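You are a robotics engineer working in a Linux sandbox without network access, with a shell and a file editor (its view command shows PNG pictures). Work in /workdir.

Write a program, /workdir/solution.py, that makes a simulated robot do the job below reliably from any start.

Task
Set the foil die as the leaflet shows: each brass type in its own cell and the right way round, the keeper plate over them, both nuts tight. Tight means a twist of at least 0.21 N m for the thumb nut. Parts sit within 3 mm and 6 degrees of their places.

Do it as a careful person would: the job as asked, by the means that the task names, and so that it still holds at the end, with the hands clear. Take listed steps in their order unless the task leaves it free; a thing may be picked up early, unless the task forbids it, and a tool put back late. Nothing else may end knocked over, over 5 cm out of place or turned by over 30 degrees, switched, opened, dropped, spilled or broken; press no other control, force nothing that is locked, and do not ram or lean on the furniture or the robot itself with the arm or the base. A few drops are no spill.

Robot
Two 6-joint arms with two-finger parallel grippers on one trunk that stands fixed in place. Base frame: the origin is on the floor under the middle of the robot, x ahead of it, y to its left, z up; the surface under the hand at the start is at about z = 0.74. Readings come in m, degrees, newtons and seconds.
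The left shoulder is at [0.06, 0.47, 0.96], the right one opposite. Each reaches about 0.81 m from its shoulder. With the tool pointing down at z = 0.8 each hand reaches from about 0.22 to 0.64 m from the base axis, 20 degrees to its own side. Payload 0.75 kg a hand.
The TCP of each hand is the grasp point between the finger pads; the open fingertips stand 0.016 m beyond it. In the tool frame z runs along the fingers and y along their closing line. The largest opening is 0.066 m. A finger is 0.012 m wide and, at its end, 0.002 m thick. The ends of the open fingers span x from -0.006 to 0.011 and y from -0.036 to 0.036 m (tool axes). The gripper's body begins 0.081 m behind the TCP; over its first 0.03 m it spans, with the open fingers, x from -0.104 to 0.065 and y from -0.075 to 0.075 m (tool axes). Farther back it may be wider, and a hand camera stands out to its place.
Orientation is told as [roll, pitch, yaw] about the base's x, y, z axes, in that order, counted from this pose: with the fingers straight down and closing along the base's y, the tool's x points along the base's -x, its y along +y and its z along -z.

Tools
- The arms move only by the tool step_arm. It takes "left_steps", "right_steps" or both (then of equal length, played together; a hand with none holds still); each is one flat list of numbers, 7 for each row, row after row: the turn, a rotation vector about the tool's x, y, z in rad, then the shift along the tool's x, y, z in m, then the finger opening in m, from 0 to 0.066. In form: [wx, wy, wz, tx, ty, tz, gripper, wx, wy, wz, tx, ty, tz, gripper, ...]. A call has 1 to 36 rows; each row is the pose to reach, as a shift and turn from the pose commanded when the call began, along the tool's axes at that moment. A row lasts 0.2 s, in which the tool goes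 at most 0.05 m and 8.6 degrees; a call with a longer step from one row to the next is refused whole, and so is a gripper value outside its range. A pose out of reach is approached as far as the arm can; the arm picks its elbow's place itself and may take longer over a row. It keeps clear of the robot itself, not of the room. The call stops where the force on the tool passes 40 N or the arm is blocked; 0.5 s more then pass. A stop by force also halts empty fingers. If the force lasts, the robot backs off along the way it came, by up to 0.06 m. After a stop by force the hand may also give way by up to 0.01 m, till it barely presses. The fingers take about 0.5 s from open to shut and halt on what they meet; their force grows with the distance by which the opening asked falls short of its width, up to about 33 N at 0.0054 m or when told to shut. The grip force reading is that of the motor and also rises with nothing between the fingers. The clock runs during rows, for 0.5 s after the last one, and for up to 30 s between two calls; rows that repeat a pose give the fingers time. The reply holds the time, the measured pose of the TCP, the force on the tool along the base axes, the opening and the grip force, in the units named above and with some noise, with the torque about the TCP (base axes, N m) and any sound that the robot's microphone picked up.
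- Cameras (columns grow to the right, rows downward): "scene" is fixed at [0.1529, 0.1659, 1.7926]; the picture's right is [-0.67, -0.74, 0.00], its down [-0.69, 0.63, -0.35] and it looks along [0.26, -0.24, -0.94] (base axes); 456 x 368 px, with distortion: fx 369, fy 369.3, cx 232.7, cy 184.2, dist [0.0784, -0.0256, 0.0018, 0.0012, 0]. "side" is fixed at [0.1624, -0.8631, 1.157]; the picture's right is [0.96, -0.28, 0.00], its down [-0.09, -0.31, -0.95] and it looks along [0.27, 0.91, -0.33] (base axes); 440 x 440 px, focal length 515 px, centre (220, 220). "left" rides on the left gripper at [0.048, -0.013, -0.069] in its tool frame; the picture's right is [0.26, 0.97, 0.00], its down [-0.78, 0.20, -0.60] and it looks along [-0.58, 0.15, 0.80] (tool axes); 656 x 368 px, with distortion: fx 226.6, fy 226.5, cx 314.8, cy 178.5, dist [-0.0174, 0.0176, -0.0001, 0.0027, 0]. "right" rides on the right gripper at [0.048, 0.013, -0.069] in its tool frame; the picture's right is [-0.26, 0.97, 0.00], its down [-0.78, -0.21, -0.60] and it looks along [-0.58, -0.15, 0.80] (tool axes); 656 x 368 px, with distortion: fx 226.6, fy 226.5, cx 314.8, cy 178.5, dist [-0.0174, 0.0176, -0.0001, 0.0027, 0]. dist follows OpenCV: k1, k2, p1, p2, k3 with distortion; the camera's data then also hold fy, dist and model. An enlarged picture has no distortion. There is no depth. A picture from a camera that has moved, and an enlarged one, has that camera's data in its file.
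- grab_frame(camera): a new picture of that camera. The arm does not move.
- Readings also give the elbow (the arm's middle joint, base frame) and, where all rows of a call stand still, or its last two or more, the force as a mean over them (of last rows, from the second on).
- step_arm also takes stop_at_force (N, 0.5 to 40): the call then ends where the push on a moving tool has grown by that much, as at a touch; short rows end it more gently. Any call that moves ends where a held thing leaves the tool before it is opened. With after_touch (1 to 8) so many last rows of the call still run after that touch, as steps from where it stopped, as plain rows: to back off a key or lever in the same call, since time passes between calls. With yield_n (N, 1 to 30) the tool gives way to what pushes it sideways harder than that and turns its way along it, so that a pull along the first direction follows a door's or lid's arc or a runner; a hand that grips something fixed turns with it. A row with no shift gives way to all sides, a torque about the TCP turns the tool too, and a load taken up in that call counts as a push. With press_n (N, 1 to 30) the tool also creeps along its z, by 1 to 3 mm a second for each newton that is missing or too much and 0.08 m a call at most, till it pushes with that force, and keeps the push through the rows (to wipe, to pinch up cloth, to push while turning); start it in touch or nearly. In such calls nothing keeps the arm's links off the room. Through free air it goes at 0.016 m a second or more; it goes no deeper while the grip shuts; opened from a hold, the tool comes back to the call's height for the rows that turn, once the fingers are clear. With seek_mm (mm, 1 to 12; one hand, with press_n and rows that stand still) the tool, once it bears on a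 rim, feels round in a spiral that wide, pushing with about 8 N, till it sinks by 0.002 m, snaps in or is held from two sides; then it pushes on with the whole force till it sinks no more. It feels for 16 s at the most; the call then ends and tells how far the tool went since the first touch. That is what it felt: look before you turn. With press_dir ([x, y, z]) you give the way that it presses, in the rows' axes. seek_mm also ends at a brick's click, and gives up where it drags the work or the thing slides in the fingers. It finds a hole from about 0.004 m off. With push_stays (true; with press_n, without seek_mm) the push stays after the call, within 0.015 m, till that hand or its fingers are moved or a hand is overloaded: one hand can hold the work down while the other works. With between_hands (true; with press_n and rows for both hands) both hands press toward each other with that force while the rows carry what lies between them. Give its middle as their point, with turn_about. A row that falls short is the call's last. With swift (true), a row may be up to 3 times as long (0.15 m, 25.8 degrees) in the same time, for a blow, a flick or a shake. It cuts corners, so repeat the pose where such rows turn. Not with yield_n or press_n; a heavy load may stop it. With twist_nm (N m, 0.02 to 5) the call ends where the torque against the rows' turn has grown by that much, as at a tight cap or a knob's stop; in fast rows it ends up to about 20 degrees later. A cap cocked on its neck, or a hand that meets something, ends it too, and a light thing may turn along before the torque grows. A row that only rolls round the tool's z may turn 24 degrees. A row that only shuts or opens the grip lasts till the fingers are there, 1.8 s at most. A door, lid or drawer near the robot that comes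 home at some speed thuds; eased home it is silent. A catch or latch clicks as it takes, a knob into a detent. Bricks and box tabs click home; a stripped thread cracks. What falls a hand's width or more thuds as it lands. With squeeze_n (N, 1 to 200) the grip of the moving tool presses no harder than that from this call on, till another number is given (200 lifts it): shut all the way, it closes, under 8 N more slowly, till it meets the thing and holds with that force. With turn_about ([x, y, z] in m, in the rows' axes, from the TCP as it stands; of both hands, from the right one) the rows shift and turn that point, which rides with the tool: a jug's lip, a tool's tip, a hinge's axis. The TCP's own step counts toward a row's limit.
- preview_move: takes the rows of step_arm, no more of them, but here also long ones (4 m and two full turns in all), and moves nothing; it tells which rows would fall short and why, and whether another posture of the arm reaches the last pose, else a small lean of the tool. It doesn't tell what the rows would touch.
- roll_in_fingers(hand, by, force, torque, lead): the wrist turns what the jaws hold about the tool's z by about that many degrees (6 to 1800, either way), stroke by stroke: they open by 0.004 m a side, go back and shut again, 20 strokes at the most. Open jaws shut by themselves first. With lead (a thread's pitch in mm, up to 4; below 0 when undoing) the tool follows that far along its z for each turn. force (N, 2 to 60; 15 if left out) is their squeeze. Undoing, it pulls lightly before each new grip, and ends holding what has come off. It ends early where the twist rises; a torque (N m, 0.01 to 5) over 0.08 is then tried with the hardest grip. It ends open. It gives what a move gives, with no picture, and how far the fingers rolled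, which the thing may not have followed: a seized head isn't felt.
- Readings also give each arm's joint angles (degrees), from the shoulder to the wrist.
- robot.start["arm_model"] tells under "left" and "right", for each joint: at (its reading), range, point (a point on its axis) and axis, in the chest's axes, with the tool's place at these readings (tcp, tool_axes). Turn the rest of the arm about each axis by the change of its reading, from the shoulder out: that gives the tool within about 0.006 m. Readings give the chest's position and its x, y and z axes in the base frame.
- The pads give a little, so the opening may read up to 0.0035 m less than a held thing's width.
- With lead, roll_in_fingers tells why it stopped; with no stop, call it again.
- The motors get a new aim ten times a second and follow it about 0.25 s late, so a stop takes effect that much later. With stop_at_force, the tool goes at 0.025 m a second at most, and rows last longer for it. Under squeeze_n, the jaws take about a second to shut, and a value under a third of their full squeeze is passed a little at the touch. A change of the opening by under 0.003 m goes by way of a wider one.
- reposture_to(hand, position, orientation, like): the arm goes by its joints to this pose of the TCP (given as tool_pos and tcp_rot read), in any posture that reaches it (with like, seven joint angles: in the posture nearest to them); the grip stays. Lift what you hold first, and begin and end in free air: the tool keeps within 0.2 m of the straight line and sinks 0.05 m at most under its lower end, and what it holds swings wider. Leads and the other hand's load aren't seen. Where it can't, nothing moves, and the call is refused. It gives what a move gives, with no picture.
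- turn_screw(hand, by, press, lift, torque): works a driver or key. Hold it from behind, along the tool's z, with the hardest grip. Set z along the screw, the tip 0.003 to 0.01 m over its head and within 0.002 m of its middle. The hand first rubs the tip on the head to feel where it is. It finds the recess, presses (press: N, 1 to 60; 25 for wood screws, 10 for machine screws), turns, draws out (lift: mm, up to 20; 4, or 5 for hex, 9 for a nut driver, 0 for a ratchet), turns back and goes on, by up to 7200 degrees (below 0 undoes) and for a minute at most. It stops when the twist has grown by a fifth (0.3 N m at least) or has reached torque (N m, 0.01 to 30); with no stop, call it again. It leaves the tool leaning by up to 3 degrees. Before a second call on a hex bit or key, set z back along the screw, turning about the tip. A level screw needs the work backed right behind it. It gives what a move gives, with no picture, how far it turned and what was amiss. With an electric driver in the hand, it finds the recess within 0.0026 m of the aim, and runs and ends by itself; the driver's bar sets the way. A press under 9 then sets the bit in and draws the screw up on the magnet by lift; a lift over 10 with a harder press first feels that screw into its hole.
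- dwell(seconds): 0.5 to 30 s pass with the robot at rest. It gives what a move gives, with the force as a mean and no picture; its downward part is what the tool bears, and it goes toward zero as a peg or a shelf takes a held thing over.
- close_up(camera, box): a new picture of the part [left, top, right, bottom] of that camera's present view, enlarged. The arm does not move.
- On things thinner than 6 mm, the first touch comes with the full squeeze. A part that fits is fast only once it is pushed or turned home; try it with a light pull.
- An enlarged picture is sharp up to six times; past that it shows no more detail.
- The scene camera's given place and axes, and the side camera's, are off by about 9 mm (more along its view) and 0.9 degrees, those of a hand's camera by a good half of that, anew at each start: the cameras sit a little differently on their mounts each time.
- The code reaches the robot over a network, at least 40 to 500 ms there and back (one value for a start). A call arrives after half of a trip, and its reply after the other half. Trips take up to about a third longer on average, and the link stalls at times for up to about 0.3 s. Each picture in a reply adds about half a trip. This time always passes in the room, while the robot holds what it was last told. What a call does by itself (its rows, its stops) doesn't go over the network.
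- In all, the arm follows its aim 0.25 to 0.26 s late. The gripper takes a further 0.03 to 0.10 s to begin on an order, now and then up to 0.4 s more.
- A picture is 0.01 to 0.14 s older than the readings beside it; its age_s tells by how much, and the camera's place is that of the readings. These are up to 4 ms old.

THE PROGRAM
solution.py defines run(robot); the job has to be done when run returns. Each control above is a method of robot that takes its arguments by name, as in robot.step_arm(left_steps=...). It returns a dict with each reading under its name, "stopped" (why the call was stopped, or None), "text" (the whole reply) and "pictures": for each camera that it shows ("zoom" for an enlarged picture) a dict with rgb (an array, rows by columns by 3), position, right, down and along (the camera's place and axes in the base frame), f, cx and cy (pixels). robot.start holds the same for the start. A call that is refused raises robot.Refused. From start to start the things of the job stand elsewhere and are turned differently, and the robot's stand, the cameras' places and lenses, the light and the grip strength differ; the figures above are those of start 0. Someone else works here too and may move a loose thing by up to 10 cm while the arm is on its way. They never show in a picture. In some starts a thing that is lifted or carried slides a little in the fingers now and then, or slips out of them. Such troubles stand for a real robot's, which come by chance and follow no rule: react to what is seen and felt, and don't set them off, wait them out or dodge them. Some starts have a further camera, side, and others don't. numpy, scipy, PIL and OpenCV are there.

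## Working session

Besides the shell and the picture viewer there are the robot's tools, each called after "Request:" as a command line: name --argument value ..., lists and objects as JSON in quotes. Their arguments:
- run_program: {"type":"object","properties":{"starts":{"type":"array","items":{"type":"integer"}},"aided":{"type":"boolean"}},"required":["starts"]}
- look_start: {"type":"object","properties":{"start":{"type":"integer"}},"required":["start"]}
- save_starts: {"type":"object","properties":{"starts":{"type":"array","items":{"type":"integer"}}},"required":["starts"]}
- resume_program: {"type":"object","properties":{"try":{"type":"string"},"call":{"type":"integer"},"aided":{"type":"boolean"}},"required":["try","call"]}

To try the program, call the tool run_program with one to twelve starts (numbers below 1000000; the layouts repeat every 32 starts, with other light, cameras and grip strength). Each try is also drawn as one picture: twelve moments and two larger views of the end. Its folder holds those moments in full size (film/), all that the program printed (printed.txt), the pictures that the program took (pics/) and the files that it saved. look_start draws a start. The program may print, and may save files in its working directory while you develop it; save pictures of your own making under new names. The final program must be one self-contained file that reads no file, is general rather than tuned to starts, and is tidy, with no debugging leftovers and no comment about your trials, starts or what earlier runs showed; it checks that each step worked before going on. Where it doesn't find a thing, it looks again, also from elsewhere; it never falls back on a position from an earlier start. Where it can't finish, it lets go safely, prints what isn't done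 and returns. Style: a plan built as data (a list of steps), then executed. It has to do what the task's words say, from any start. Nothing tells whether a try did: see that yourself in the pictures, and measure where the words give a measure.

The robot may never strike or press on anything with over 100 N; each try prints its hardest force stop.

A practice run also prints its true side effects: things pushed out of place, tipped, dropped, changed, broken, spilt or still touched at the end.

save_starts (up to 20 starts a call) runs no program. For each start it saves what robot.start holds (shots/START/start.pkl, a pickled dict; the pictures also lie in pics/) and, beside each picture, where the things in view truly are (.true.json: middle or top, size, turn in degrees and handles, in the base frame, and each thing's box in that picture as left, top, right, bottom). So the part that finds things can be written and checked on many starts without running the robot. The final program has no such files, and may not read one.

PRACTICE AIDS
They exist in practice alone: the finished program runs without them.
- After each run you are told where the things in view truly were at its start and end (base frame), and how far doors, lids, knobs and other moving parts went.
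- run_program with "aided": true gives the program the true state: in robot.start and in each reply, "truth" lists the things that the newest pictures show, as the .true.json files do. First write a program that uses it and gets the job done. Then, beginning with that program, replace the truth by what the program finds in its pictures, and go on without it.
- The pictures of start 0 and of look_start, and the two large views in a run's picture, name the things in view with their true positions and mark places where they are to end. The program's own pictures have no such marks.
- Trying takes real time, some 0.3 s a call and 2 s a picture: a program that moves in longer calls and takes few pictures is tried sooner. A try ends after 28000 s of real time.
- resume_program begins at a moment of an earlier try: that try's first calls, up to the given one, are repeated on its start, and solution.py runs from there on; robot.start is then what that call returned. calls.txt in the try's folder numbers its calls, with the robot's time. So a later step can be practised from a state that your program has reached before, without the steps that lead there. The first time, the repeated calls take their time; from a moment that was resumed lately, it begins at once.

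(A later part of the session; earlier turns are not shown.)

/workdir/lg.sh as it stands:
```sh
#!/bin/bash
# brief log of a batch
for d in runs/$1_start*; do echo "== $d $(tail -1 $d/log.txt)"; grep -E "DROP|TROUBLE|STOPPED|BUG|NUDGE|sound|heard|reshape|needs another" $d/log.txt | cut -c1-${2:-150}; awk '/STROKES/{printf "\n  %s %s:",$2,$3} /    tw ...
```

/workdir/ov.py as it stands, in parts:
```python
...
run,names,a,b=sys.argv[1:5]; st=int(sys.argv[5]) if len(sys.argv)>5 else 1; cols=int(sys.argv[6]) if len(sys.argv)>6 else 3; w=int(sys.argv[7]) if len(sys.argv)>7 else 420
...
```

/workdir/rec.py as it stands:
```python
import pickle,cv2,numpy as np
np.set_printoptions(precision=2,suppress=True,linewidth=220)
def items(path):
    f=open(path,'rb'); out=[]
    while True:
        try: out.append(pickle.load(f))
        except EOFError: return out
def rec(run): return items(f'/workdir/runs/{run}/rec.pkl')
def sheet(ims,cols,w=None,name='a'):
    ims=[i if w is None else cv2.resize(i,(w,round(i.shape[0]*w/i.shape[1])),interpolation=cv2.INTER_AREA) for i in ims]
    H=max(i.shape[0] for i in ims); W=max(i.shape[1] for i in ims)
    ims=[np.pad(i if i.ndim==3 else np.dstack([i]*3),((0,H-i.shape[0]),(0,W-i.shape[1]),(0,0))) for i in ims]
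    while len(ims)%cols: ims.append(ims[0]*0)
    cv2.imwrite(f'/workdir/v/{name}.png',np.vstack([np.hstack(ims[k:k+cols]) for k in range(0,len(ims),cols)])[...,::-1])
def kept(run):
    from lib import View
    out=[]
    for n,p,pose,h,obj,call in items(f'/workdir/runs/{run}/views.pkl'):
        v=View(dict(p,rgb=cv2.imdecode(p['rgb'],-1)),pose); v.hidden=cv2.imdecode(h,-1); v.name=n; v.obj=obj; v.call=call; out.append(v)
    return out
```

Request:
run_program --starts '[114,115,116,117,118,119,120,121]' --aided true

```text
start 114: the program ran to its end; ended at 2461 s after 866 calls; force stops 0; side effects: none; picture: runs/044_start114/film.png
truly, at the start (base frame, m): letter b type middle [0.5, -0.219, 0.754], turned -81.0 degrees; letter r type middle [0.469, 0.192, 0.754], turned 16.0 degrees; letter i type middle [0.544, 0.198, 0.754], turned -96.0 degrees; letter m type middle [0.439, -0.32, 0.754], turned 79.0 degrees; letter c type middle [0.362, 0.183, 0.754], turned 74.0 degrees; letter a type middle [0.513, -0.427, 0.754], turned -58.0 degrees; letter s type middle [0.512, 0.328, 0.754], turned -44.0 degrees; letter k type middle [0.387, -0.165, 0.754], turned -112.0 degrees; diamond type middle [0.302, 0.258, 0.754], turned 170.0 degrees; letter n type middle [0.544, -0.266, 0.754], turned -42.0 degrees; letter o type middle [0.382, 0.259, 0.754], turned -87.0 degrees; figure eight type middle [0.583, -0.321, 0.754], turned 0.0 degrees; diamond type middle [0.469, 0.261, 0.754], turned 8.0 degrees; keeper plate middle [0.65, -0.051, 0.761], turned -88.0 degrees; thumb nut middle [0.59, 0.139, 0.75], turned -163.0 degrees; thumb nut middle [0.63, -0.275, 0.75], turned -147.0 degrees
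truly, at the end (base frame, m): letter b type middle [0.506, -0.07, 0.764], turned -90.0 degrees; letter r type middle [0.506, -0.05, 0.764], turned -90.0 degrees; letter i type middle [0.506, -0.03, 0.764], turned -90.0 degrees; letter m type middle [0.506, -0.01, 0.764], turned -90.0 degrees; letter c type middle [0.506, 0.01, 0.764], turned -90.0 degrees; letter a type middle [0.506, 0.03, 0.764], turned -90.0 degrees; letter s type middle [0.506, 0.05, 0.764], turned -90.0 degrees; letter k type middle [0.506, 0.07, 0.764], turned -90.0 degrees; diamond type middle [0.444, -0.04, 0.764], turned 90.0 degrees; letter n type middle [0.444, -0.02, 0.764], turned 90.0 degrees; letter o type middle [0.444, 0.0, 0.764], turned -90.0 degrees; figure eight type middle [0.444, 0.02, 0.764], turned -90.0 degrees; diamond type middle [0.444, 0.04, 0.764], turned -90.0 degrees; keeper plate middle [0.475, 0.001, 0.765], turned -90.0 degrees; thumb nut middle [0.475, 0.121, 0.78], turned -154.0 degrees; thumb nut middle [0.474, 0.046, 0.772], turned -61.0 degrees
set the R in cell 7: the right arm was stopped
set the C in cell 4: the left arm was stopped
set the A in cell 3: the right arm was stopped
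set the diamond in cell 9: the left arm was stopped
start the right nut: the right arm was stopped
start the right nut: the right arm was stopped
start the right nut: no hand can bring the nut to its place
start the right nut: no hand can bring the nut to its place
start the right nut: no hand can bring the nut to its place
start the right nut: no hand can bring the nut to its place
start the right nut: no hand can bring the nut to its place
Not done: start the right nut; tighten the left nut; tighten the right nut; clear the hands

start 115: the program ran to its end; ended at 2735 s after 1087 calls; force stops 0; side effects: none; picture: runs/044_start115/film.png
truly, at the start (base frame, m): letter b type middle [0.493, -0.293, 0.754], turned 70.0 degrees; letter r type middle [0.356, 0.107, 0.754], turned -117.0 degrees; letter i type middle [0.653, 0.179, 0.754], turned -83.0 degrees; letter m type middle [0.304, -0.283, 0.754], turned -172.0 degrees; letter c type middle [0.466, 0.118, 0.754], turned 146.0 degrees; letter a type middle [0.401, -0.396, 0.754], turned -176.0 degrees; letter s type middle [0.616, 0.238, 0.754], turned 32.0 degrees; letter k type middle [0.377, -0.214, 0.754], turned 129.0 degrees; diamond type middle [0.408, 0.197, 0.754], turned -76.0 degrees; letter n type middle [0.588, -0.279, 0.754], turned -102.0 degrees; letter o type middle [0.539, 0.207, 0.754], turned -63.0 degrees; figure eight type middle [0.495, -0.362, 0.754], turned -33.0 degrees; diamond type middle [0.585, 0.128, 0.754], turned -51.0 degrees; keeper plate middle [0.639, -0.086, 0.761], turned -98.0 degrees; thumb nut middle [0.666, 0.125, 0.75], turned 143.0 degrees; thumb nut middle [0.666, -0.273, 0.75], turned 63.0 degrees
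truly, at the end (base frame, m): letter b type middle [0.506, -0.17, 0.764], turned -90.0 degrees; letter r type middle [0.506, -0.151, 0.764], turned -90.0 degrees; letter i type middle [0.506, -0.13, 0.764], turned -90.0 degrees; letter m type middle [0.506, -0.111, 0.764], turned -90.0 degrees; letter c type middle [0.506, -0.09, 0.764], turned -90.0 degrees; letter a type middle [0.506, -0.07, 0.764], turned -90.0 degrees; letter s type middle [0.506, -0.05, 0.764], turned -89.0 degrees; letter k type middle [0.506, -0.03, 0.764], turned -90.0 degrees; diamond type middle [0.444, -0.141, 0.764], turned -90.0 degrees; letter n type middle [0.444, -0.12, 0.764], turned -90.0 degrees; letter o type middle [0.444, -0.1, 0.764], turned -90.0 degrees; figure eight type middle [0.444, -0.08, 0.764], turned -90.0 degrees; diamond type middle [0.444, -0.06, 0.764], turned -89.0 degrees; keeper plate middle [0.476, -0.099, 0.765], turned -90.0 degrees; thumb nut middle [0.475, 0.021, 0.772], turned 79.0 degrees; thumb nut middle [0.475, -0.221, 0.772], turned 60.0 degrees
set the I in cell 6: the right arm was stopped
set the R in cell 7: the right arm was stopped
set the 8 in cell 10: the right arm was stopped
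set the diamond in cell 13: the left arm was stopped
lay the keeper: the right arm was stopped
start the left nut: the left arm was stopped
The die is set.

start 116: the program ran to its end; ended at 890 s after 325 calls; force stops 0; side effects: none; picture: runs/044_start116/film.png
truly, at the start (base frame, m): letter b type middle [0.446, -0.235, 0.754], turned 153.0 degrees; letter r type middle [0.499, 0.218, 0.754], turned -122.0 degrees; letter i type middle [0.471, 0.313, 0.754], turned -128.0 degrees; letter m type middle [0.332, -0.258, 0.754], turned -134.0 degrees; letter c type middle [0.337, 0.189, 0.754], turned -102.0 degrees; letter a type middle [0.391, -0.391, 0.754], turned -19.0 degrees; letter s type middle [0.416, 0.248, 0.754], turned -12.0 degrees; letter k type middle [0.513, -0.197, 0.754], turned -65.0 degrees; diamond type middle [0.412, 0.308, 0.754], turned -13.0 degrees; letter n type middle [0.518, -0.248, 0.754], turned 28.0 degrees; letter o type middle [0.557, 0.308, 0.754], turned -110.0 degrees; figure eight type middle [0.465, -0.297, 0.754], turned -92.0 degrees; diamond type middle [0.553, 0.187, 0.754], turned 96.0 degrees; keeper plate middle [0.628, -0.013, 0.761], turned -95.0 degrees; thumb nut middle [0.655, 0.23, 0.75], turned -123.0 degrees; thumb nut middle [0.662, -0.192, 0.75], turned -86.0 degrees
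truly, at the end (base frame, m): letter b type middle [0.506, -0.074, 0.765], turned 90.0 degrees; letter r type middle [0.506, -0.05, 0.764], turned -90.0 degrees; letter i type middle [0.506, -0.03, 0.764], turned 90.0 degrees; letter m type middle [0.506, -0.01, 0.764], turned -90.0 degrees; letter c type middle [0.337, 0.189, 0.754], turned -102.0 degrees; letter a type middle [0.391, -0.391, 0.754], turned -19.0 degrees; letter s type middle [0.416, 0.248, 0.754], turned -12.0 degrees; letter k type middle [0.513, -0.197, 0.754], turned -65.0 degrees; diamond type middle [0.412, 0.308, 0.754], turned -13.0 degrees; letter n type middle [0.518, -0.248, 0.754], turned 28.0 degrees; letter o type middle [0.557, 0.308, 0.754], turned -110.0 degrees; figure eight type middle [0.465, -0.297, 0.754], turned -92.0 degrees; diamond type middle [0.553, 0.187, 0.754], turned 96.0 degrees; keeper plate middle [0.628, -0.013, 0.761], turned -95.0 degrees; thumb nut middle [0.655, 0.23, 0.75], turned -123.0 degrees; thumb nut middle [0.662, -0.192, 0.75], turned -86.0 degrees
set the B in cell 8: the right arm was stopped
set the B in cell 8: the fingers find no room by the B
set the B in cell 8: the fingers find no room by the B
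set the B in cell 8: the fingers find no room by the B
set the B in cell 8: the fingers find no room by the B
set the B in cell 8: the fingers find no room by the B
set the B in cell 8: the fingers find no room by the B
Not done: set the B in cell 8; set the C in cell 4; set the A in cell 3; set the S in cell 2; set the K in cell 1; set the o in cell 11; set the N in cell 12; set the 8 in cell 10; set the diamond in cell 13; set the diamond in cell 9; check the types; lay the keeper; start the left nut; start the right nut; tighten the left nut; tighten the right nut; clear the hands

start 117: the program ran to its end; ended at 3347 s after 1304 calls; force stops 0; side effects: none; picture: runs/044_start117/film.png
truly, at the start (base frame, m): letter b type middle [0.625, -0.121, 0.754], turned 150.0 degrees; letter r type middle [0.363, 0.192, 0.754], turned 116.0 degrees; letter i type middle [0.56, 0.32, 0.754], turned -151.0 degrees; letter m type middle [0.392, -0.157, 0.754], turned 176.0 degrees; letter c type middle [0.451, 0.261, 0.754], turned 126.0 degrees; letter a type middle [0.525, -0.291, 0.754], turned 162.0 degrees; letter s type middle [0.602, 0.413, 0.754], turned 11.0 degrees; letter k type middle [0.467, -0.16, 0.754], turned -48.0 degrees; diamond type middle [0.334, 0.29, 0.754], turned -157.0 degrees; letter n type middle [0.523, -0.147, 0.754], turned -114.0 degrees; letter o type middle [0.46, 0.338, 0.754], turned -90.0 degrees; figure eight type middle [0.409, -0.215, 0.754], turned 26.0 degrees; diamond type middle [0.519, 0.252, 0.754], turned -13.0 degrees; keeper plate middle [0.644, 0.069, 0.761], turned -89.0 degrees; thumb nut middle [0.634, 0.267, 0.75], turned -64.0 degrees; thumb nut middle [0.569, -0.238, 0.75],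 turned 26.0 degrees
truly, at the end (base frame, m): letter b type middle [0.506, -0.02, 0.764], turned -90.0 degrees; letter r type middle [0.506, 0.0, 0.764], turned -90.0 degrees; letter i type middle [0.506, 0.02, 0.764], turned -90.0 degrees; letter m type middle [0.506, 0.04, 0.764], turned -90.0 degrees; letter c type middle [0.506, 0.06, 0.764], turned -90.0 degrees; letter a type middle [0.506, 0.079, 0.764], turned -90.0 degrees; letter s type middle [0.506, 0.1, 0.764], turned -90.0 degrees; letter k type middle [0.506, 0.12, 0.764], turned -91.0 degrees; diamond type middle [0.444, 0.01, 0.764], turned 90.0 degrees; letter n type middle [0.444, 0.03, 0.764], turned -90.0 degrees; letter o type middle [0.444, 0.049, 0.764], turned -90.0 degrees; figure eight type middle [0.444, 0.07, 0.764], turned -90.0 degrees; diamond type middle [0.444, 0.09, 0.764], turned -90.0 degrees; keeper plate middle [0.476, 0.049, 0.765], turned -90.0 degrees; thumb nut middle [0.475, 0.171, 0.772], turned -99.0 degrees; thumb nut middle [0.475, -0.071, 0.772], turned 119.0 degrees
set the R in cell 7: the left arm was stopped
set the I in cell 6: the left arm was stopped
set the I in cell 6: the left arm was stopped
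set the I in cell 6: the left arm was stopped
set the S in cell 2: the left arm was stopped
set the diamond in cell 9: the left arm was stopped
lay the keeper: the left arm was stopped
start the right nut: the right arm was stopped
start the right nut: the right arm was stopped
The die is set.

start 118: the program ran to its end; ended at 3191 s after 1329 calls; force stops 0; side effects: none; picture: runs/044_start118/film.png
truly, at the start (base frame, m): letter b type middle [0.356, -0.109, 0.754], turned 43.0 degrees; letter r type middle [0.495, 0.209, 0.754], turned 155.0 degrees; letter i type middle [0.48, 0.338, 0.754], turned 90.0 degrees; letter m type middle [0.436, -0.341, 0.754], turned -12.0 degrees; letter c type middle [0.342, 0.108, 0.754], turned -11.0 degrees; letter a type middle [0.485, -0.373, 0.754], turned 94.0 degrees; letter s type middle [0.628, 0.297, 0.754], turned -167.0 degrees; letter k type middle [0.291, -0.161, 0.754], turned -99.0 degrees; diamond type middle [0.374, 0.351, 0.754], turned -175.0 degrees; letter n type middle [0.481, -0.208, 0.754], turned 154.0 degrees; letter o type middle [0.579, 0.296, 0.754], turned 136.0 degrees; figure eight type middle [0.505, -0.293, 0.754], turned -131.0 degrees; diamond type middle [0.571, 0.205, 0.754], turned -81.0 degrees; keeper plate middle [0.627, 0.018, 0.761], turned -84.0 degrees; thumb nut middle [0.666, 0.231, 0.75], turned -170.0 degrees; thumb nut middle [0.683, -0.232, 0.75], turned 135.0 degrees
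truly, at the end (base frame, m): letter b type middle [0.506, -0.07, 0.764], turned -90.0 degrees; letter r type middle [0.506, -0.05, 0.764], turned -90.0 degrees; letter i type middle [0.506, -0.03, 0.764], turned 90.0 degrees; letter m type middle [0.506, -0.01, 0.764], turned -90.0 degrees; letter c type middle [0.506, 0.01, 0.764], turned -90.0 degrees; letter a type middle [0.506, 0.03, 0.764], turned -90.0 degrees; letter s type middle [0.506, 0.05, 0.764], turned -90.0 degrees; letter k type middle [0.506, 0.07, 0.764], turned -90.0 degrees; diamond type middle [0.444, -0.04, 0.764], turned 90.0 degrees; letter n type middle [0.444, -0.02, 0.764], turned -90.0 degrees; letter o type middle [0.444, 0.0, 0.764], turned 89.0 degrees; figure eight type middle [0.444, 0.02, 0.764], turned -90.0 degrees; diamond type middle [0.444, 0.04, 0.764], turned -90.0 degrees; keeper plate middle [0.475, -0.001, 0.765], turned -90.0 degrees; thumb nut middle [0.475, 0.121, 0.772], turned 174.0 degrees; thumb nut middle [0.475, -0.121, 0.772], turned 102.0 degrees
set the I in cell 6: the left arm was stopped
set the C in cell 4: the left arm was stopped
set the S in cell 2: the left arm was stopped
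set the K in cell 1: the left arm was stopped
set the K in cell 1: the right arm was stopped
set the diamond in cell 9: the left arm was stopped
set the diamond in cell 9: the left arm was stopped
lay the keeper: the left arm was stopped
start the left nut: the left arm was stopped
start the right nut: the right arm was stopped
The die is set.

start 119: the program ran to its end; ended at 2237 s after 878 calls; force stops 0; side effects: none; picture: runs/044_start119/film.png
truly, at the start (base frame, m): letter b type middle [0.54, -0.162, 0.754], turned 12.0 degrees; letter r type middle [0.576, 0.229, 0.754], turned -102.0 degrees; letter i type middle [0.503, 0.386, 0.754], turned 50.0 degrees; letter m type middle [0.402, -0.203, 0.754], turned 94.0 degrees; letter c type middle [0.422, 0.267, 0.754], turned -5.0 degrees; letter a type middle [0.363, -0.254, 0.754], turned 102.0 degrees; letter s type middle [0.46, 0.489, 0.754], turned -179.0 degrees; letter k type middle [0.445, -0.132, 0.754], turned -24.0 degrees; diamond type middle [0.496, 0.274, 0.754], turned -73.0 degrees; letter n type middle [0.58, -0.122, 0.754], turned -10.0 degrees; letter o type middle [0.577, 0.322, 0.754], turned -50.0 degrees; figure eight type middle [0.519, -0.214, 0.754], turned -75.0 degrees; diamond type middle [0.523, 0.234, 0.754], turned -94.0 degrees; keeper plate middle [0.633, 0.05, 0.761], turned -90.0 degrees; thumb nut middle [0.67, 0.299, 0.75], turned 122.0 degrees; thumb nut middle [0.586, -0.186, 0.75], turned 85.0 degrees
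truly, at the end (base frame, m): letter b type middle [0.506, -0.021, 0.764], turned -90.0 degrees; letter r type middle [0.506, 0.0, 0.764], turned -90.0 degrees; letter i type middle [0.506, 0.02, 0.764], turned -90.0 degrees; letter m type middle [0.506, 0.04, 0.764], turned -90.0 degrees; letter c type middle [0.506, 0.06, 0.764], turned -90.0 degrees; letter a type middle [0.506, 0.08, 0.764], turned -90.0 degrees; letter s type middle [0.506, 0.1, 0.764], turned -90.0 degrees; letter k type middle [0.506, 0.12, 0.764], turned -90.0 degrees; diamond type middle [0.444, 0.01, 0.764], turned -90.0 degrees; letter n type middle [0.444, 0.03, 0.764], turned 90.0 degrees; letter o type middle [0.444, 0.05, 0.764], turned -90.0 degrees; figure eight type middle [0.444, 0.07, 0.764], turned -90.0 degrees; diamond type middle [0.444, 0.09, 0.764], turned -90.0 degrees; keeper plate middle [0.544, 0.057, 0.77], turned -90.0 degrees; thumb nut middle [0.67, 0.299, 0.75], turned 122.0 degrees; thumb nut middle [0.586, -0.186, 0.75], turned 85.0 degrees
set the B in cell 8: the right arm was stopped
set the M in cell 5: the M is not where it was
set the A in cell 3: the right arm was stopped
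set the A in cell 3: the right arm was stopped
set the A in cell 3: the left arm was stopped
set the diamond in cell 9: the left arm was stopped
set the diamond in cell 9: the diamond is not in the left hand
lay the keeper: the left arm was stopped
lay the keeper: the left arm was stopped
lay the keeper: the keeper is not where it was
lay the keeper: the keeper is not where it was
lay the keeper: the keeper is not where it was
lay the keeper: the keeper is not where it was
lay the keeper: the keeper is not where it was
Not done: lay the keeper; start the left nut; start the right nut; tighten the left nut; tighten the right nut; clear the hands

start 120: the program ran to its end; ended at 3264 s after 1338 calls; force stops 0; side effects: none; picture: runs/044_start120/film.png
truly, at the start (base frame, m): letter b type middle [0.482, -0.221, 0.754], turned -34.0 degrees; letter r type middle [0.38, 0.168, 0.754], turned 92.0 degrees; letter i type middle [0.659, 0.271, 0.754], turned -57.0 degrees; letter m type middle [0.573, -0.291, 0.754], turned 149.0 degrees; letter c type middle [0.466, 0.228, 0.754], turned -96.0 degrees; letter a type middle [0.447, -0.369, 0.754], turned 62.0 degrees; letter s type middle [0.562, 0.362, 0.754], turned 24.0 degrees; letter k type middle [0.37, -0.137, 0.754], turned -65.0 degrees; diamond type middle [0.282, 0.166, 0.754], turned -105.0 degrees; letter n type middle [0.674, -0.186, 0.754], turned 165.0 degrees; letter o type middle [0.376, 0.22, 0.754], turned -53.0 degrees; figure eight type middle [0.626, -0.222, 0.754], turned -176.0 degrees; diamond type middle [0.456, 0.265, 0.754], turned -101.0 degrees; keeper plate middle [0.626, 0.036, 0.761], turned -90.0 degrees; thumb nut middle [0.554, 0.217, 0.75],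 turned 95.0 degrees; thumb nut middle [0.584, -0.143, 0.75], turned 105.0 degrees
truly, at the end (base frame, m): letter b type middle [0.506, -0.07, 0.764], turned -90.0 degrees; letter r type middle [0.506, -0.05, 0.764], turned -90.0 degrees; letter i type middle [0.506, -0.03, 0.764], turned 90.0 degrees; letter m type middle [0.506, -0.01, 0.764], turned -90.0 degrees; letter c type middle [0.506, 0.01, 0.764], turned -90.0 degrees; letter a type middle [0.506, 0.03, 0.764], turned -90.0 degrees; letter s type middle [0.506, 0.05, 0.764], turned -90.0 degrees; letter k type middle [0.506, 0.07, 0.764], turned -91.0 degrees; diamond type middle [0.444, 0.04, 0.764], turned -90.0 degrees; letter n type middle [0.444, -0.02, 0.764], turned -90.0 degrees; letter o type middle [0.444, 0.0, 0.764], turned -90.0 degrees; figure eight type middle [0.444, 0.02, 0.764], turned -90.0 degrees; diamond type middle [0.444, -0.04, 0.764], turned -90.0 degrees; keeper plate middle [0.476, -0.001, 0.765], turned -90.0 degrees; thumb nut middle [0.475, 0.121, 0.772], turned 56.0 degrees; thumb nut middle [0.475, -0.121, 0.772], turned 88.0 degrees
set the I in cell 6: the right arm was stopped
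set the R in cell 7: the R is not where it was
set the C in cell 4: the left arm was stopped
set the A in cell 3: the right arm was stopped
set the A in cell 3: the left arm was stopped
set the S in cell 2: the left arm was stopped
set the N in cell 12: the right arm was stopped
set the diamond in cell 9: the left arm was stopped
lay the keeper: the left arm was stopped
start the right nut: the right arm was stopped
start the right nut: the right arm was stopped
tighten the right nut: the nut is not tight
The die is set.

start 121: the program ran to its end; ended at 3020 s after 1252 calls; force stops 0; side effects: none; picture: runs/044_start121/film.png
truly, at the start (base frame, m): letter b type middle [0.425, -0.232, 0.754], turned 49.0 degrees; letter r type middle [0.345, 0.138, 0.754], turned 18.0 degrees; letter i type middle [0.631, 0.27, 0.754], turned -27.0 degrees; letter m type middle [0.293, -0.307, 0.754], turned -45.0 degrees; letter c type middle [0.297, 0.034, 0.754], turned 77.0 degrees; letter a type middle [0.537, -0.399, 0.754], turned 24.0 degrees; letter s type middle [0.583, 0.296, 0.754], turned -73.0 degrees; letter k type middle [0.442, -0.281, 0.754], turned -139.0 degrees; diamond type middle [0.488, 0.196, 0.754], turned 19.0 degrees; letter n type middle [0.576, -0.235, 0.754], turned 122.0 degrees; letter o type middle [0.466, 0.251, 0.754], turned -126.0 degrees; figure eight type middle [0.527, -0.28, 0.754], turned -121.0 degrees; diamond type middle [0.619, 0.194, 0.754], turned 76.0 degrees; keeper plate middle [0.618, 0.012, 0.761], turned -87.0 degrees; thumb nut middle [0.697, 0.226, 0.75], turned 109.0 degrees; thumb nut middle [0.638, -0.177, 0.75], turned -153.0 degrees
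truly, at the end (base frame, m): letter b type middle [0.506, -0.07, 0.764], turned -90.0 degrees; letter r type middle [0.506, -0.05, 0.764], turned -90.0 degrees; letter i type middle [0.506, -0.03, 0.764], turned -90.0 degrees; letter m type middle [0.506, -0.01, 0.764], turned -90.0 degrees; letter c type middle [0.506, 0.01, 0.764], turned -90.0 degrees; letter a type middle [0.506, 0.03, 0.764], turned -90.0 degrees; letter s type middle [0.506, 0.05, 0.764], turned -90.0 degrees; letter k type middle [0.506, 0.07, 0.764], turned -90.0 degrees; diamond type middle [0.444, 0.04, 0.764], turned -90.0 degrees; letter n type middle [0.444, -0.02, 0.764], turned -90.0 degrees; letter o type middle [0.444, 0.0, 0.764], turned 90.0 degrees; figure eight type middle [0.444, 0.02, 0.764], turned -90.0 degrees; diamond type middle [0.444, -0.04, 0.764], turned 90.0 degrees; keeper plate middle [0.475, 0.0, 0.765], turned -90.0 degrees; thumb nut middle [0.475, 0.121, 0.772], turned 110.0 degrees; thumb nut middle [0.475, -0.121, 0.772], turned 179.0 degrees
set the R in cell 7: the R does not sit in its cell
set the C in cell 4: the left arm was stopped
set the C in cell 4: the C is not where it was
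set the S in cell 2: the left arm was stopped
set the S in cell 2: the left arm was stopped
start the left nut: the left arm was stopped
start the right nut: the right arm was stopped
The die is set.
```

```bash
cd /workdir; grep -c DROP runs/044_start*/log.txt; cat ov.py | head -40; grep -v '^  #\|^spot' runs/044_start114/log.txt | awk '/start the right nut/{f=1} f' | cut -c1-170 | head -50
```

```text
runs/044_start114/log.txt:5
runs/044_start115/log.txt:6
runs/044_start116/log.txt:1
runs/044_start117/log.txt:5
runs/044_start118/log.txt:6
runs/044_start119/log.txt:4
runs/044_start120/log.txt:6
runs/044_start121/log.txt:4
# ov.py run name a b [step] [cols] [width]: kept views with overlay
import sys
from lib import *
from rec import *
run,names,a,b=sys.argv[1:5]; st=int(sys.argv[5]) if len(sys.argv)>5 else 1; cols=int(sys.argv[6]) if len(sys.argv)>6 else 3; w=int(sys.argv[7]) if len(sys.argv)>7 else 420
ims=[]
for v in [v for v in kept(run) if any(v.name.startswith(n) for n in names.split(',')) and int(a)<=v.call<=int(b)][::st]:
    im=(255*(v.rgb/255.)**.8).astype(np.uint8).copy()
    if v.obj is not None:
        if 'nut' in v.name: P=NUT_EDGES[:,:3]
        elif 'keeper' in v.name: P=keeper_model(v,v.obj)[0][0][:,:3]
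        else: P=np.vstack([outline(rectangle(0,0,*box[1][:2]),z,1,.003)[:,:3] for box in (FOOT,BODY) for z in (box[0][2],box[1][2])])
        for u in v.pixels(carry(v.obj,P)): cv2.circle(im,tuple(np.round(u).astype(int).tolist()),2,(255,0,0),-1)
    im=cv2.resize(im,(w,round(im.shape[0]*w/im.shape[1])),interpolation=cv2.INTER_AREA)
    cv2.putText(im,f'{run[-3:]} {v.name} {v.call}',(4,16),0,.5,(255,60,60),1); ims.append(im)
sheet(ims,cols)
== call 599 ('start the right nut', 0) t 1411.3 real 1112
search nut [ 625.01 -262.78  740.2 ] score 90 tilt 0 [ 623.58 -265.63  740.  ]
MOVE nut right lean 10 0.028 [ 0.62 -0.27  0.74] 0 None
refind nut 0.94 [ 0.9  0.5 -0.4  0.   0.   0. ]
at grip [ 0.3 -2.   0.2  0.1  0.2 -0.3]
gripped 0.0268 33.0
hold nut 0.81 46 0.71 [-0.7 -1.3 -1.8  1.1  0.5  0. ] 0.0268
DROP nut call 619 [ 472.84 -112.42  825.25]
TROUBLE start the right nut the right arm was stopped
== call 621 ('start the right nut', 1) t 1474.9 real 1160
search nut [ 470.   -113.65  750.  ] score 37 tilt 75 [ 441.27 -142.34  740.  ]
search nut [ 530.   -113.65  750.  ] score 91 tilt 51 [ 525.63 -152.65  740.  ]
search nut [ 525.63 -152.65  740.  ] score 94 tilt 51 [ 525.63 -152.81  740.  ]
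MOVE nut right lean 50 0.028 [ 0.52 -0.16  0.75] 51 (array([0.32, 0.18]), 60, 15)
reshape nut 73.52 [-0.6  0.6 -0.8  0.   0.  -0. ]
at grip [ 0.2 -0.3 -1.  -0.   0.1  0. ]
gripped 0.0262 33.4
DROP nut call 660 [462.38  18.93 839.01]
TROUBLE start the right nut the right arm was stopped
== call 662 ('start the right nut', 2) t 1622.4 real 1318
search nut [456.98  17.34 750.  ] score 69 tilt 180 [470.13  57.84 761.  ]
search nut [396.98  17.34 750.  ] score -4 tilt 75 [438.98  34.85 775.  ]
search nut [456.98 -42.66 750.  ] score -5 tilt 75 [438.39 -26.54 754.  ]
search nut [456.98  77.34 750.  ] score 100 tilt 180 [469.83  55.82 761.  ]
search nut [469.83  55.82 761.  ] score 103 tilt 180 [469.83  55.82 761.  ]
TROUBLE start the right nut no hand can bring the nut to its place
== call 711 ('start the right nut', 3) t 1803.6 real 1508
search nut [469.83  55.82 750.  ] score 76 tilt 180 [470.    57.26 761.  ]
search nut [409.83  55.82 750.  ] score 4 tilt 90 [441.39  31.56 754.  ]
search nut [470.    57.26 761.  ] score 86 tilt 180 [470.    57.26 761.  ]
TROUBLE start the right nut no hand can bring the nut to its place
== call 742 ('start the right nut', 4) t 1929.4 real 1630
search nut [470.    57.26 750.  ] score 76 tilt 180 [470.16  57.26 761.  ]
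search nut [470.   117.26 750.  ] score 16 tilt 0 [471.43 133.04 771.5 ]
search nut [410.    57.26 750.  ] score 5 tilt 75 [440.    50.15 740.  ]
search nut [470.16  57.26 761.  ] score 88 tilt 180 [470.16  57.26 761.  ]
TROUBLE start the right nut no hand can bring the nut to its place
== call 781 ('start the right nut', 5) t 2083.7 real 1786
search nut [470.16  57.26 750.  ] score 72 tilt 180 [470.    57.26 761.  ]
search nut [470.16 117.26 750.  ] score 18 tilt 0 [471.6  132.87 768.  ]
search nut [410.16  57.26 750.  ] score 4 tilt 90 [443.    31.56 750.5 ]
search nut [470.16  -2.74 750.  ] score 7 tilt 75 [496.16  -2.71 775.  ]
search nut [470.    57.26 761.  ] score 81 tilt 180 [471.16  57.26 761.  ]
TROUBLE start the right nut no hand can bring the nut to its place
== call 831 ('start the right nut', 6) t 2298.3 real 1980
search nut [471.16  57.26 750.  ] score 79 tilt 180 [469.66  57.26 764.5 ]
search nut [471.16 117.26 750.  ] score 18 tilt 0 [471.1  133.04 768.  ]
search nut [469.66  57.26 764.5 ] score 87 tilt 180 [469.66  57.26 761.  ]
TROUBLE start the right nut no hand can bring the nut to its place
real time 2113 calls 866
```

```bash
cd /workdir && grep -v '^  #\|^spot' runs/044_start116/log.txt | awk '/set the B/{f=1} f' | cut -c1-170 | head -30; echo; grep -v '^  #\|^spot' runs/044_start119/log.txt | awk '/lay the keeper/{f=1} f' | cut -c1-170 | head -60
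```

```text
== call 161 ('set the B in cell 8', 0) t 409.5 real 319
MOVE B right lean 12 0.022 [ 0.44 -0.23  0.74] 0 None
refind B 0.98 [ 0.5  0.5  0.2  0.  -0.1  0.3]
at grip [-0.9 -0.4  1.  -0.1  0.3  0. ]
gripped 0.021 33.1
DROP B call 170 [490.92 -99.21 831.92]
TROUBLE set the B in cell 8 the right arm was stopped
== call 172 ('set the B in cell 8', 1) t 438.1 real 334
search B [492.5  -97.62 750.  ] score 108 tilt 120 [499.61 -72.72 750.5 ]
TROUBLE set the B in cell 8 the fingers find no room by the B
== call 196 ('set the B in cell 8', 2) t 480.1 real 502
search B [499.61 -83.12 750.  ] score 116 tilt 120 [499.61 -72.77 750.5 ]
TROUBLE set the B in cell 8 the fingers find no room by the B
== call 221 ('set the B in cell 8', 3) t 554.3 real 687
search B [499.61 -83.16 750.  ] score 126 tilt 120 [499.72 -73.12 750.5 ]
TROUBLE set the B in cell 8 the fingers find no room by the B
== call 246 ('set the B in cell 8', 4) t 627.9 real 850
search B [499.72 -83.51 750.  ] score 116 tilt 120 [499.72 -73.16 750.5 ]
TROUBLE set the B in cell 8 the fingers find no room by the B
== call 271 ('set the B in cell 8', 5) t 701.0 real 1026
search B [499.72 -83.55 750.  ] score 117 tilt 120 [499.72 -73.21 750.5 ]
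TROUBLE set the B in cell 8 the fingers find no room by the B
== call 296 ('set the B in cell 8', 6) t 774.2 real 1194
search B [499.72 -83.6  750.  ] score 122 tilt 120 [499.72 -73.56 750.5 ]
TROUBLE set the B in cell 8 the fingers find no room by the B
real time 1407 calls 325

== call 632 ('lay the keeper', 0) t 1699.8 real 1365
inspect keeper [0.63 0.61 0.55] [158.2   0.3  -3.8  -0.    0.2   0.4]
KEEPER left lean 18 inf
refind keeper 1.37 [ 0.1 -0.1  0.   0.1  0.   0.1]
draw lean 29.999999999999996 pull 0.01784820657640856 0.018150331314353303 0.042
hooked [-27.   33.9  -5.   46.5 143.6 -12.4] [6.4, -4.5, -0.9]
drawn [-50.4  57.3  -0.5  45.6 142.9 -12.8] [13.0, -9.7, -3.6]
inspect keeper [0.6  0.67 0.66] [144.   13.9  -3.9  -0.1   0.1   0.7]
KEEPER left lean 42 1.0705468712160497
refind keeper 1.61 [-0.4  0.1  0.2 -0.1  0.1 -0. ]
at grip [-0.7 -0.8  0.7 -0.2  0.1 -0.1]
gripped 0.0315 33.1
slid [ 0.7 -0.5  1.5  0.1 -0.2  0.3] [131.5  26.   -3.7  -0.2   0.3   0. ] [13.0, -14.9, -7.3]
trial lift 0.566 13.690017732601035
DROP keeper call 660 [579.87  71.44 847.89]
TROUBLE lay the keeper the left arm was stopped
== call 662 ('lay the keeper', 1) t 1796.7 real 1434
find keeper 111 0.34 [577.1  73.3 770.6  -3.5  -9.2  -0.8]
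find keeper 139 0.43 [576.1  72.6 763.7   1.1   7.3   0.2]
inspect keeper [0.37 0.69 0.36] [120.9  23.2  -3.8  -0.    0.3   0.2]
KEEPER left lean 38 0.6361963617657221
refind keeper 1.43 [ 0.  -0.1  0.1 -0.2  0.  -0.1]
at grip [ 0.3  0.1  0.9 -0.1 -0.1  0.2]
gripped 0.0315 33.1
slid [ 1.   0.3  1.5  0.  -0.2 -0.2] [120.9  25.   -3.7  -0.2   0.3   0. ] [6.4, -8.6, -6.4]
trial lift 0.567 14.249030331737744
DROP keeper call 690 [494.2   55.77 834.43]
TROUBLE lay the keeper the left arm was stopped
== call 692 ('lay the keeper', 2) t 1866.5 real 1484
find keeper 73 0.28 [530.   56.2 764.4   2.8   9.8   0.6]
find keeper 68 0.26 [530.1  58.1 764.4  -1.2  10.7  -1. ]
find keeper 66 0.25 [531.2  58.5 760.6  -1.6  10.2  -1.1]
find keeper 23 0.14 [536.8  61.2 746.7   0.4   3.7  -0.1]
find keeper 47 0.19 [350.3 111.3 757.6   0.2  -0.   -0.2]
find keeper 41 0.73 [ 632.6 -174.1  757.6    0.6    0.1   11.4]
find keeper 78 0.36 [517.7  54.  757.9   0.7   1.9  -0.1]
inspect keeper [0.9  0.55 0.74] [68.   7.2  6.1  0.1 26.9 -0.1]
KEEPER left lean 45 1.0705227076710886
TROUBLE lay the keeper the keeper is not where it was
== call 729 ('lay the keeper', 3) t 1939.9 real 1536
find keeper 77 0.3 [530.5  55.8 762.7   3.1  10.3   0.8]
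find keeper 75 0.29 [530.8  55.5 761.7   3.6  10.4   0.9]
find keeper 82 0.31 [530.4  55.8 763.1   3.   10.6   0.7]
find keeper 78 0.29 [521.   58.  753.9   0.4   2.8  -0.2]
find keeper 55 0.24 [534.6  57.8 751.    0.2   4.   -0.3]
find keeper 86 0.3 [520.9  57.9 754.2   0.5   3.   -0.2]
find keeper 80 0.37 [515.5  53.7 760.    0.4   0.   -0.3]
inspect keeper [0.93 0.45 0.76] [68.   7.3  6.2  0.1 26.9 -0.2]
KEEPER left lean 45 2.0650946176666647
TROUBLE lay the keeper the keeper is not where it was
== call 765 ('lay the keeper', 4) t 2012.6 real 1587
find keeper 81 0.31 [529.9  55.9 764.8   3.3  10.7   0.8]
find keeper 75 0.29 [530.   57.7 764.7  -0.1  10.8  -0.5]
find keeper 76 0.29 [530.9  55.6 761.5   3.5  10.5   0.9]
find keeper 88 0.33 [524.3  58.1 753.4   0.1   7.6  -0.4]
find keeper 55 0.24 [534.4  58.1 752.    0.4   5.4  -0.3]
find keeper 55 0.24 [535.3  58.1 749.7   0.4   4.   -0.3]
find keeper 74 0.34 [518.7  54.7 756.7   1.2   2.2   0.3]
find keeper 79 0.37 [515.5  53.3 760.1   0.4   0.2  -0.2]
inspect keeper [0.9  0.47 0.74] [68.   7.5  6.   0.1 26.9 -0.2]
```

```bash
cd /workdir && python3 ov.py 044_start116 search 180 196 1 3 420 && cp v/a.png v/a1.png && python3 ov.py 044_start119 "inspect keeper" 700 729 1 3 420 && cp v/a.png v/a2.png && python3 ov.py 044_start114 search 700 711 1 3 420 && python3 - <<'E'
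import cv2,numpy as np
ims=[cv2.imread(f'/workdir/v/{n}.png') for n in ('a1','a2','a')]
w=max(i.shape[1] for i in ims)
cv2.imwrite('/workdir/v/b.png',np.vstack([np.pad(i[-330:] if i.shape[0]>500 else i,((0,0),(0,w-i.shape[1]),(0,0))) for i in ims]))
E
```

```text
(no output)
```

View /workdir/v/b.png

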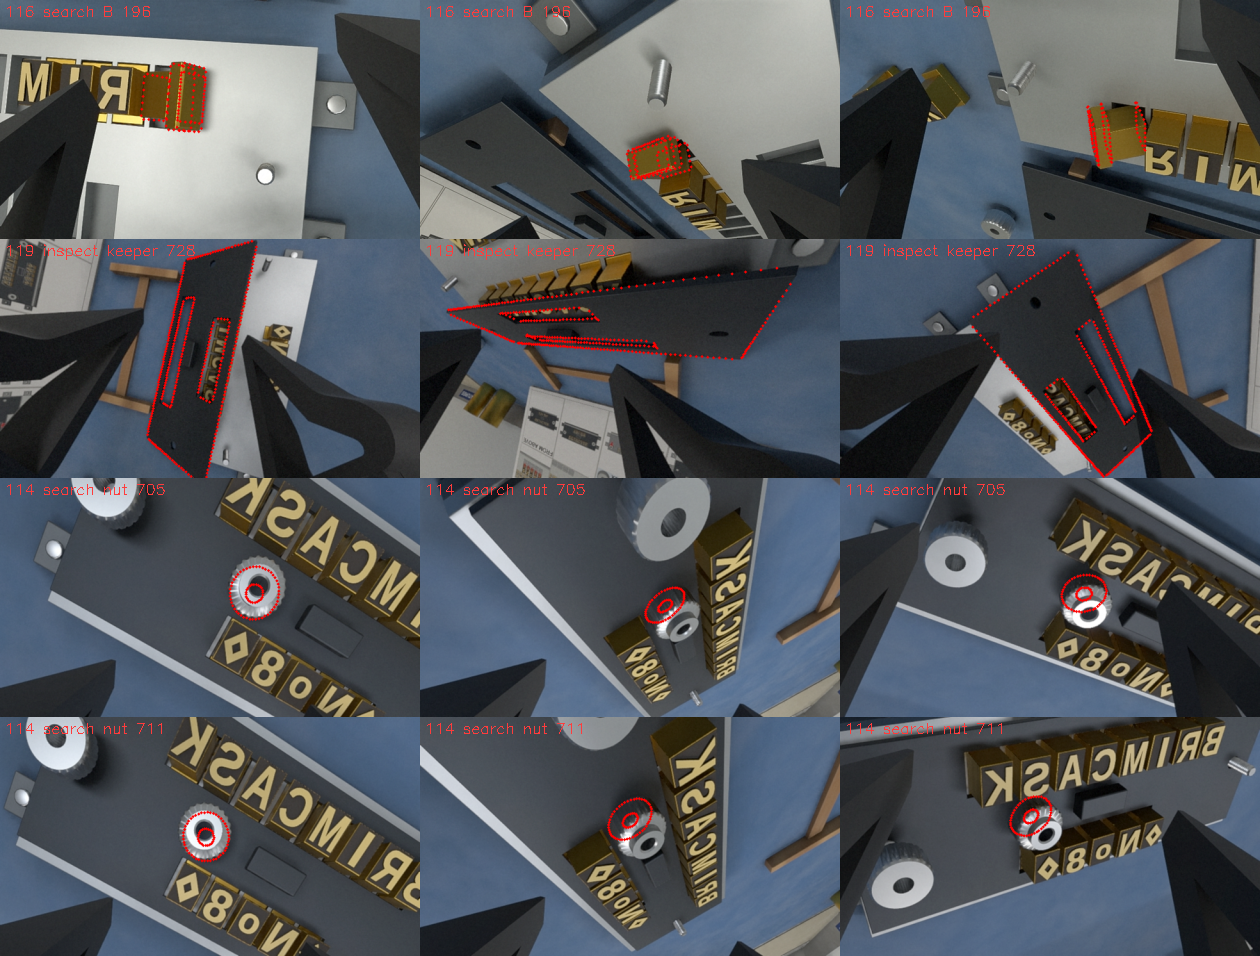

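```bash
cd /workdir && grep -v '^  #\|^spot' runs/044_start120/log.txt | awk '/tighten the right nut/{f=1} f' | grep -v '^    twist' | cut -c1-150 | head -50; ./lg.sh 044 | grep -E '^  (left|right)|^==' | cut -c1-250; grep -v '^  #\|^spot' runs/044_start121/log.txt | awk '/set the R/{f=1} f' | cut -c1-150 | head -32; head -12 src/45_type.py
```

```text
== call 1047 ('tighten the right nut', 0) t 2651.8 real 2048
STROKES right 57 [0, 0, 0, 0, 0, 0, 0, 0, 0, 0, 0, 0, 0, 0, 0, 0, 0, 0, 0]
  nut 0.76 47 0.65 [-0.2  -0.28  9.29]
  nut 0.79 39 0.54 [ 0.08 -0.24  8.87]
  nut 0.79 37 0.51 [ 0.27 -0.25  8.07]
  nut 0.82 36 0.5 [ 0.55 -0.04  7.28]
  nut 0.81 33 0.46 [ 0.34 -0.28  5.92]
  nut 0.81 29 0.4 [ 1.31 -0.12  7.17]
  nut 0.82 24 0.33 [ 1.69 -0.28  6.67]
  nut 0.82 23 0.32 [ 1.86 -0.2   6.28]
  nut 0.82 27 0.38 [ 1.91 -0.07  6.21]
  nut 0.83 25 0.35 [ 2.2  -0.07  6.7 ]
  nut 0.82 25 0.35 [ 2.2  -0.15  6.71]
TROUBLE tighten the right nut the nut is not tight
== call 1263 ('tighten the right nut', 1) t 3111.1 real 2420
STROKES right 57 [0, 0, 0, 0, 0, 0, 0, 0, 0, 0, 0, 0, 0, 0, 0, 0, 0, 0, 0]
  nut 0.83 23 0.32 [2.13 0.15 6.75]
  nut 0.84 29 0.4 [2.19 0.34 6.65]
  nut 0.83 29 0.4 [1.93 0.14 6.32]
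  nut 0.83 24 0.33 [1.93 0.07 6.44]
  nut 0.83 23 0.32 [1.93 0.19 6.12]
  nut 0.84 27 0.38 [1.87 0.06 5.76]
  nut 0.84 27 0.38 [ 1.84 -0.21  5.85]
  nut 0.84 29 0.4 [ 1.51 -0.39  5.46]
== call 1336 ('clear the hands', 0) t 3252.0 real 2515
real time 2520 calls 1338
== runs/044_start114 real time 2113 calls 866
== runs/044_start115 real time 2027 calls 1087
  left 24: 0.27 0.37 0.31 0.25 0.35
  right 57: 0.26 0.48
== runs/044_start116 real time 1407 calls 325
== runs/044_start117 real time 2715 calls 1304
  left 57: 0.38 0.22 0.28 0.21 0.36 0.21 0.28 0.26
  right 57: 0.23 0.28 0.25 0.29 0.28 0.26
== runs/044_start118 real time 2649 calls 1329
  left 57: 0.28 0.42
  right 57: 0.33 0.34 0.44
== runs/044_start119 real time 1745 calls 878
== runs/044_start120 real time 2520 calls 1338
  left 57: 0.36 0.41
  right 57: 0.35 0.4 0.45 0.24 0.42 0.21 0.43 0.47
  right 57: 0.23 0.43 0.34 0.45 0.33 0.38 0.51 0.48 0.28 0.46 0.44 0.5
== runs/044_start121 real time 2500 calls 1252
  left 57: 0.38 0.3 0.35 0.41
  right 57: 0.3 0.26 0.3 0.22 0.23 0.24 0.23 0.22 0.32 0.31
== call 122 ('set the R in cell 7', 0) t 293.0 real 260
MOVE R left lean 0 0.022 [0.33 0.14 0.74] 0 (array([ 0.3 , -0.04]), -20, 0)
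refind R 0.98 [-0.2 -0.6  0.2  0.1  0.1 -0.3]
at grip [-1.8  0.5  1.   0.1  0.1 -0.3]
gripped 0.0211 24.9
hold R 0.96 137 0.84 [-1.5 -1.2  0.4 -0.2  0.2 -0.1] 0.0211
put [-0.8  0.3 -0.4  0.2  0.1 -0.1]
MOVE R right lean 12 0.022 [ 0.3  -0.04  0.74] 0 None
refind R 0.98 [-0.5  1.3  0.   0.4  0.  -0.2]
at grip [ 0.2 -0.5 -1.5 -0.1 -0.2  0.1]
gripped 0.0211 24.6
hold R 0.86 86 0.52 [-0.4 -0.7 -0.6 -0.5  0.3  0.3] 0.0211
die 219 0.89 [ 0.3 -0.3  0.1 -0.2  0.  -0. ]
entry [-0.2  0.4 10.2  6.9 -3.7 -0.3]
down  [ 0.6  0.6  3.4  6.8 -3.9 -0.5] [2.7, 1.3, 2.7]
slide [ 0.2  0.4  4.3  7.2 -4.2 -0.4] [17.5, 15.3, -7.9]
home  [ 0.8  0.5 -0.3  0.2 -0.2  0.1] [-15.1, -12.7, 3.0]
seated R 0.98 122 0.63 [ 1.   0.9  4.  -0.1  0.  -0. ]
TROUBLE set the R in cell 7 the R does not sit in its cell
== call 155 ('set the R in cell 7', 1) t 382.4 real 315
search R [491.51 -50.87 750.  ] score 68 tilt 0 [491.51 -49.43 750.5 ]
  read R 0.98
MOVE R right lean 22 0.022 [ 0.49 -0.05  0.75] 0 (array([ 0.3 , -0.04]), -40, 0)
refind R 0.98 [ 0.5 -0.2  0.4 -0.2  0.1  0.1]
at grip [-0.  -0.1  0.1  0.1 -0.1  0.1]
gripped 0.0211 25.4
put [-0.2  2.1  0.2  0.5  0.1 -0.1]
search R [301.23 -38.26 740.  ] score 109 tilt 0 [299.8  -39.76 740.  ]
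  read R 0.97
MOVE R right lean 22 0.022 [ 0.3  -0.04  0.74] 0 None
refind R 0.98 [ 0.3  0.3 -0.4  0.1 -0.1  0.2]
at grip [ 0.9 -1.1  0.3 -0.3  0.  -0.1]
# ---------------------------------------------------------------- the types
# A type's frame: the middle of its sole, x toward the head of its glyph, z up.

FOOT = ((-0.015, -0.008, 0), (0.015, 0.008, 0.007))
BODY = ((-0.011, -0.008, 0), (0.011, 0.008, 0.025))
FACE = 0.0265
TYPE_CORNERS = np.vstack([box_corners(*FOOT), box_corners(*BODY)])

# Outlines of the glyphs as cast (mirrored), in tenths of a mm; a slash begins a hole.
GLYPH_OUTLINES = {
    "A": "91,-18 91,18 -91,69 -91,38 -46,26 -46,-26 -91,-38 -91,-69 / 58,0 -15,-18 -15,18",
    "B": "91,15 87,34 79,46 69,55 58,59 33,59 19,54 11,46 5,38 -2,53 -13,63 -27,68 -47,69 -59,66 -68,62 -80,50 "
```

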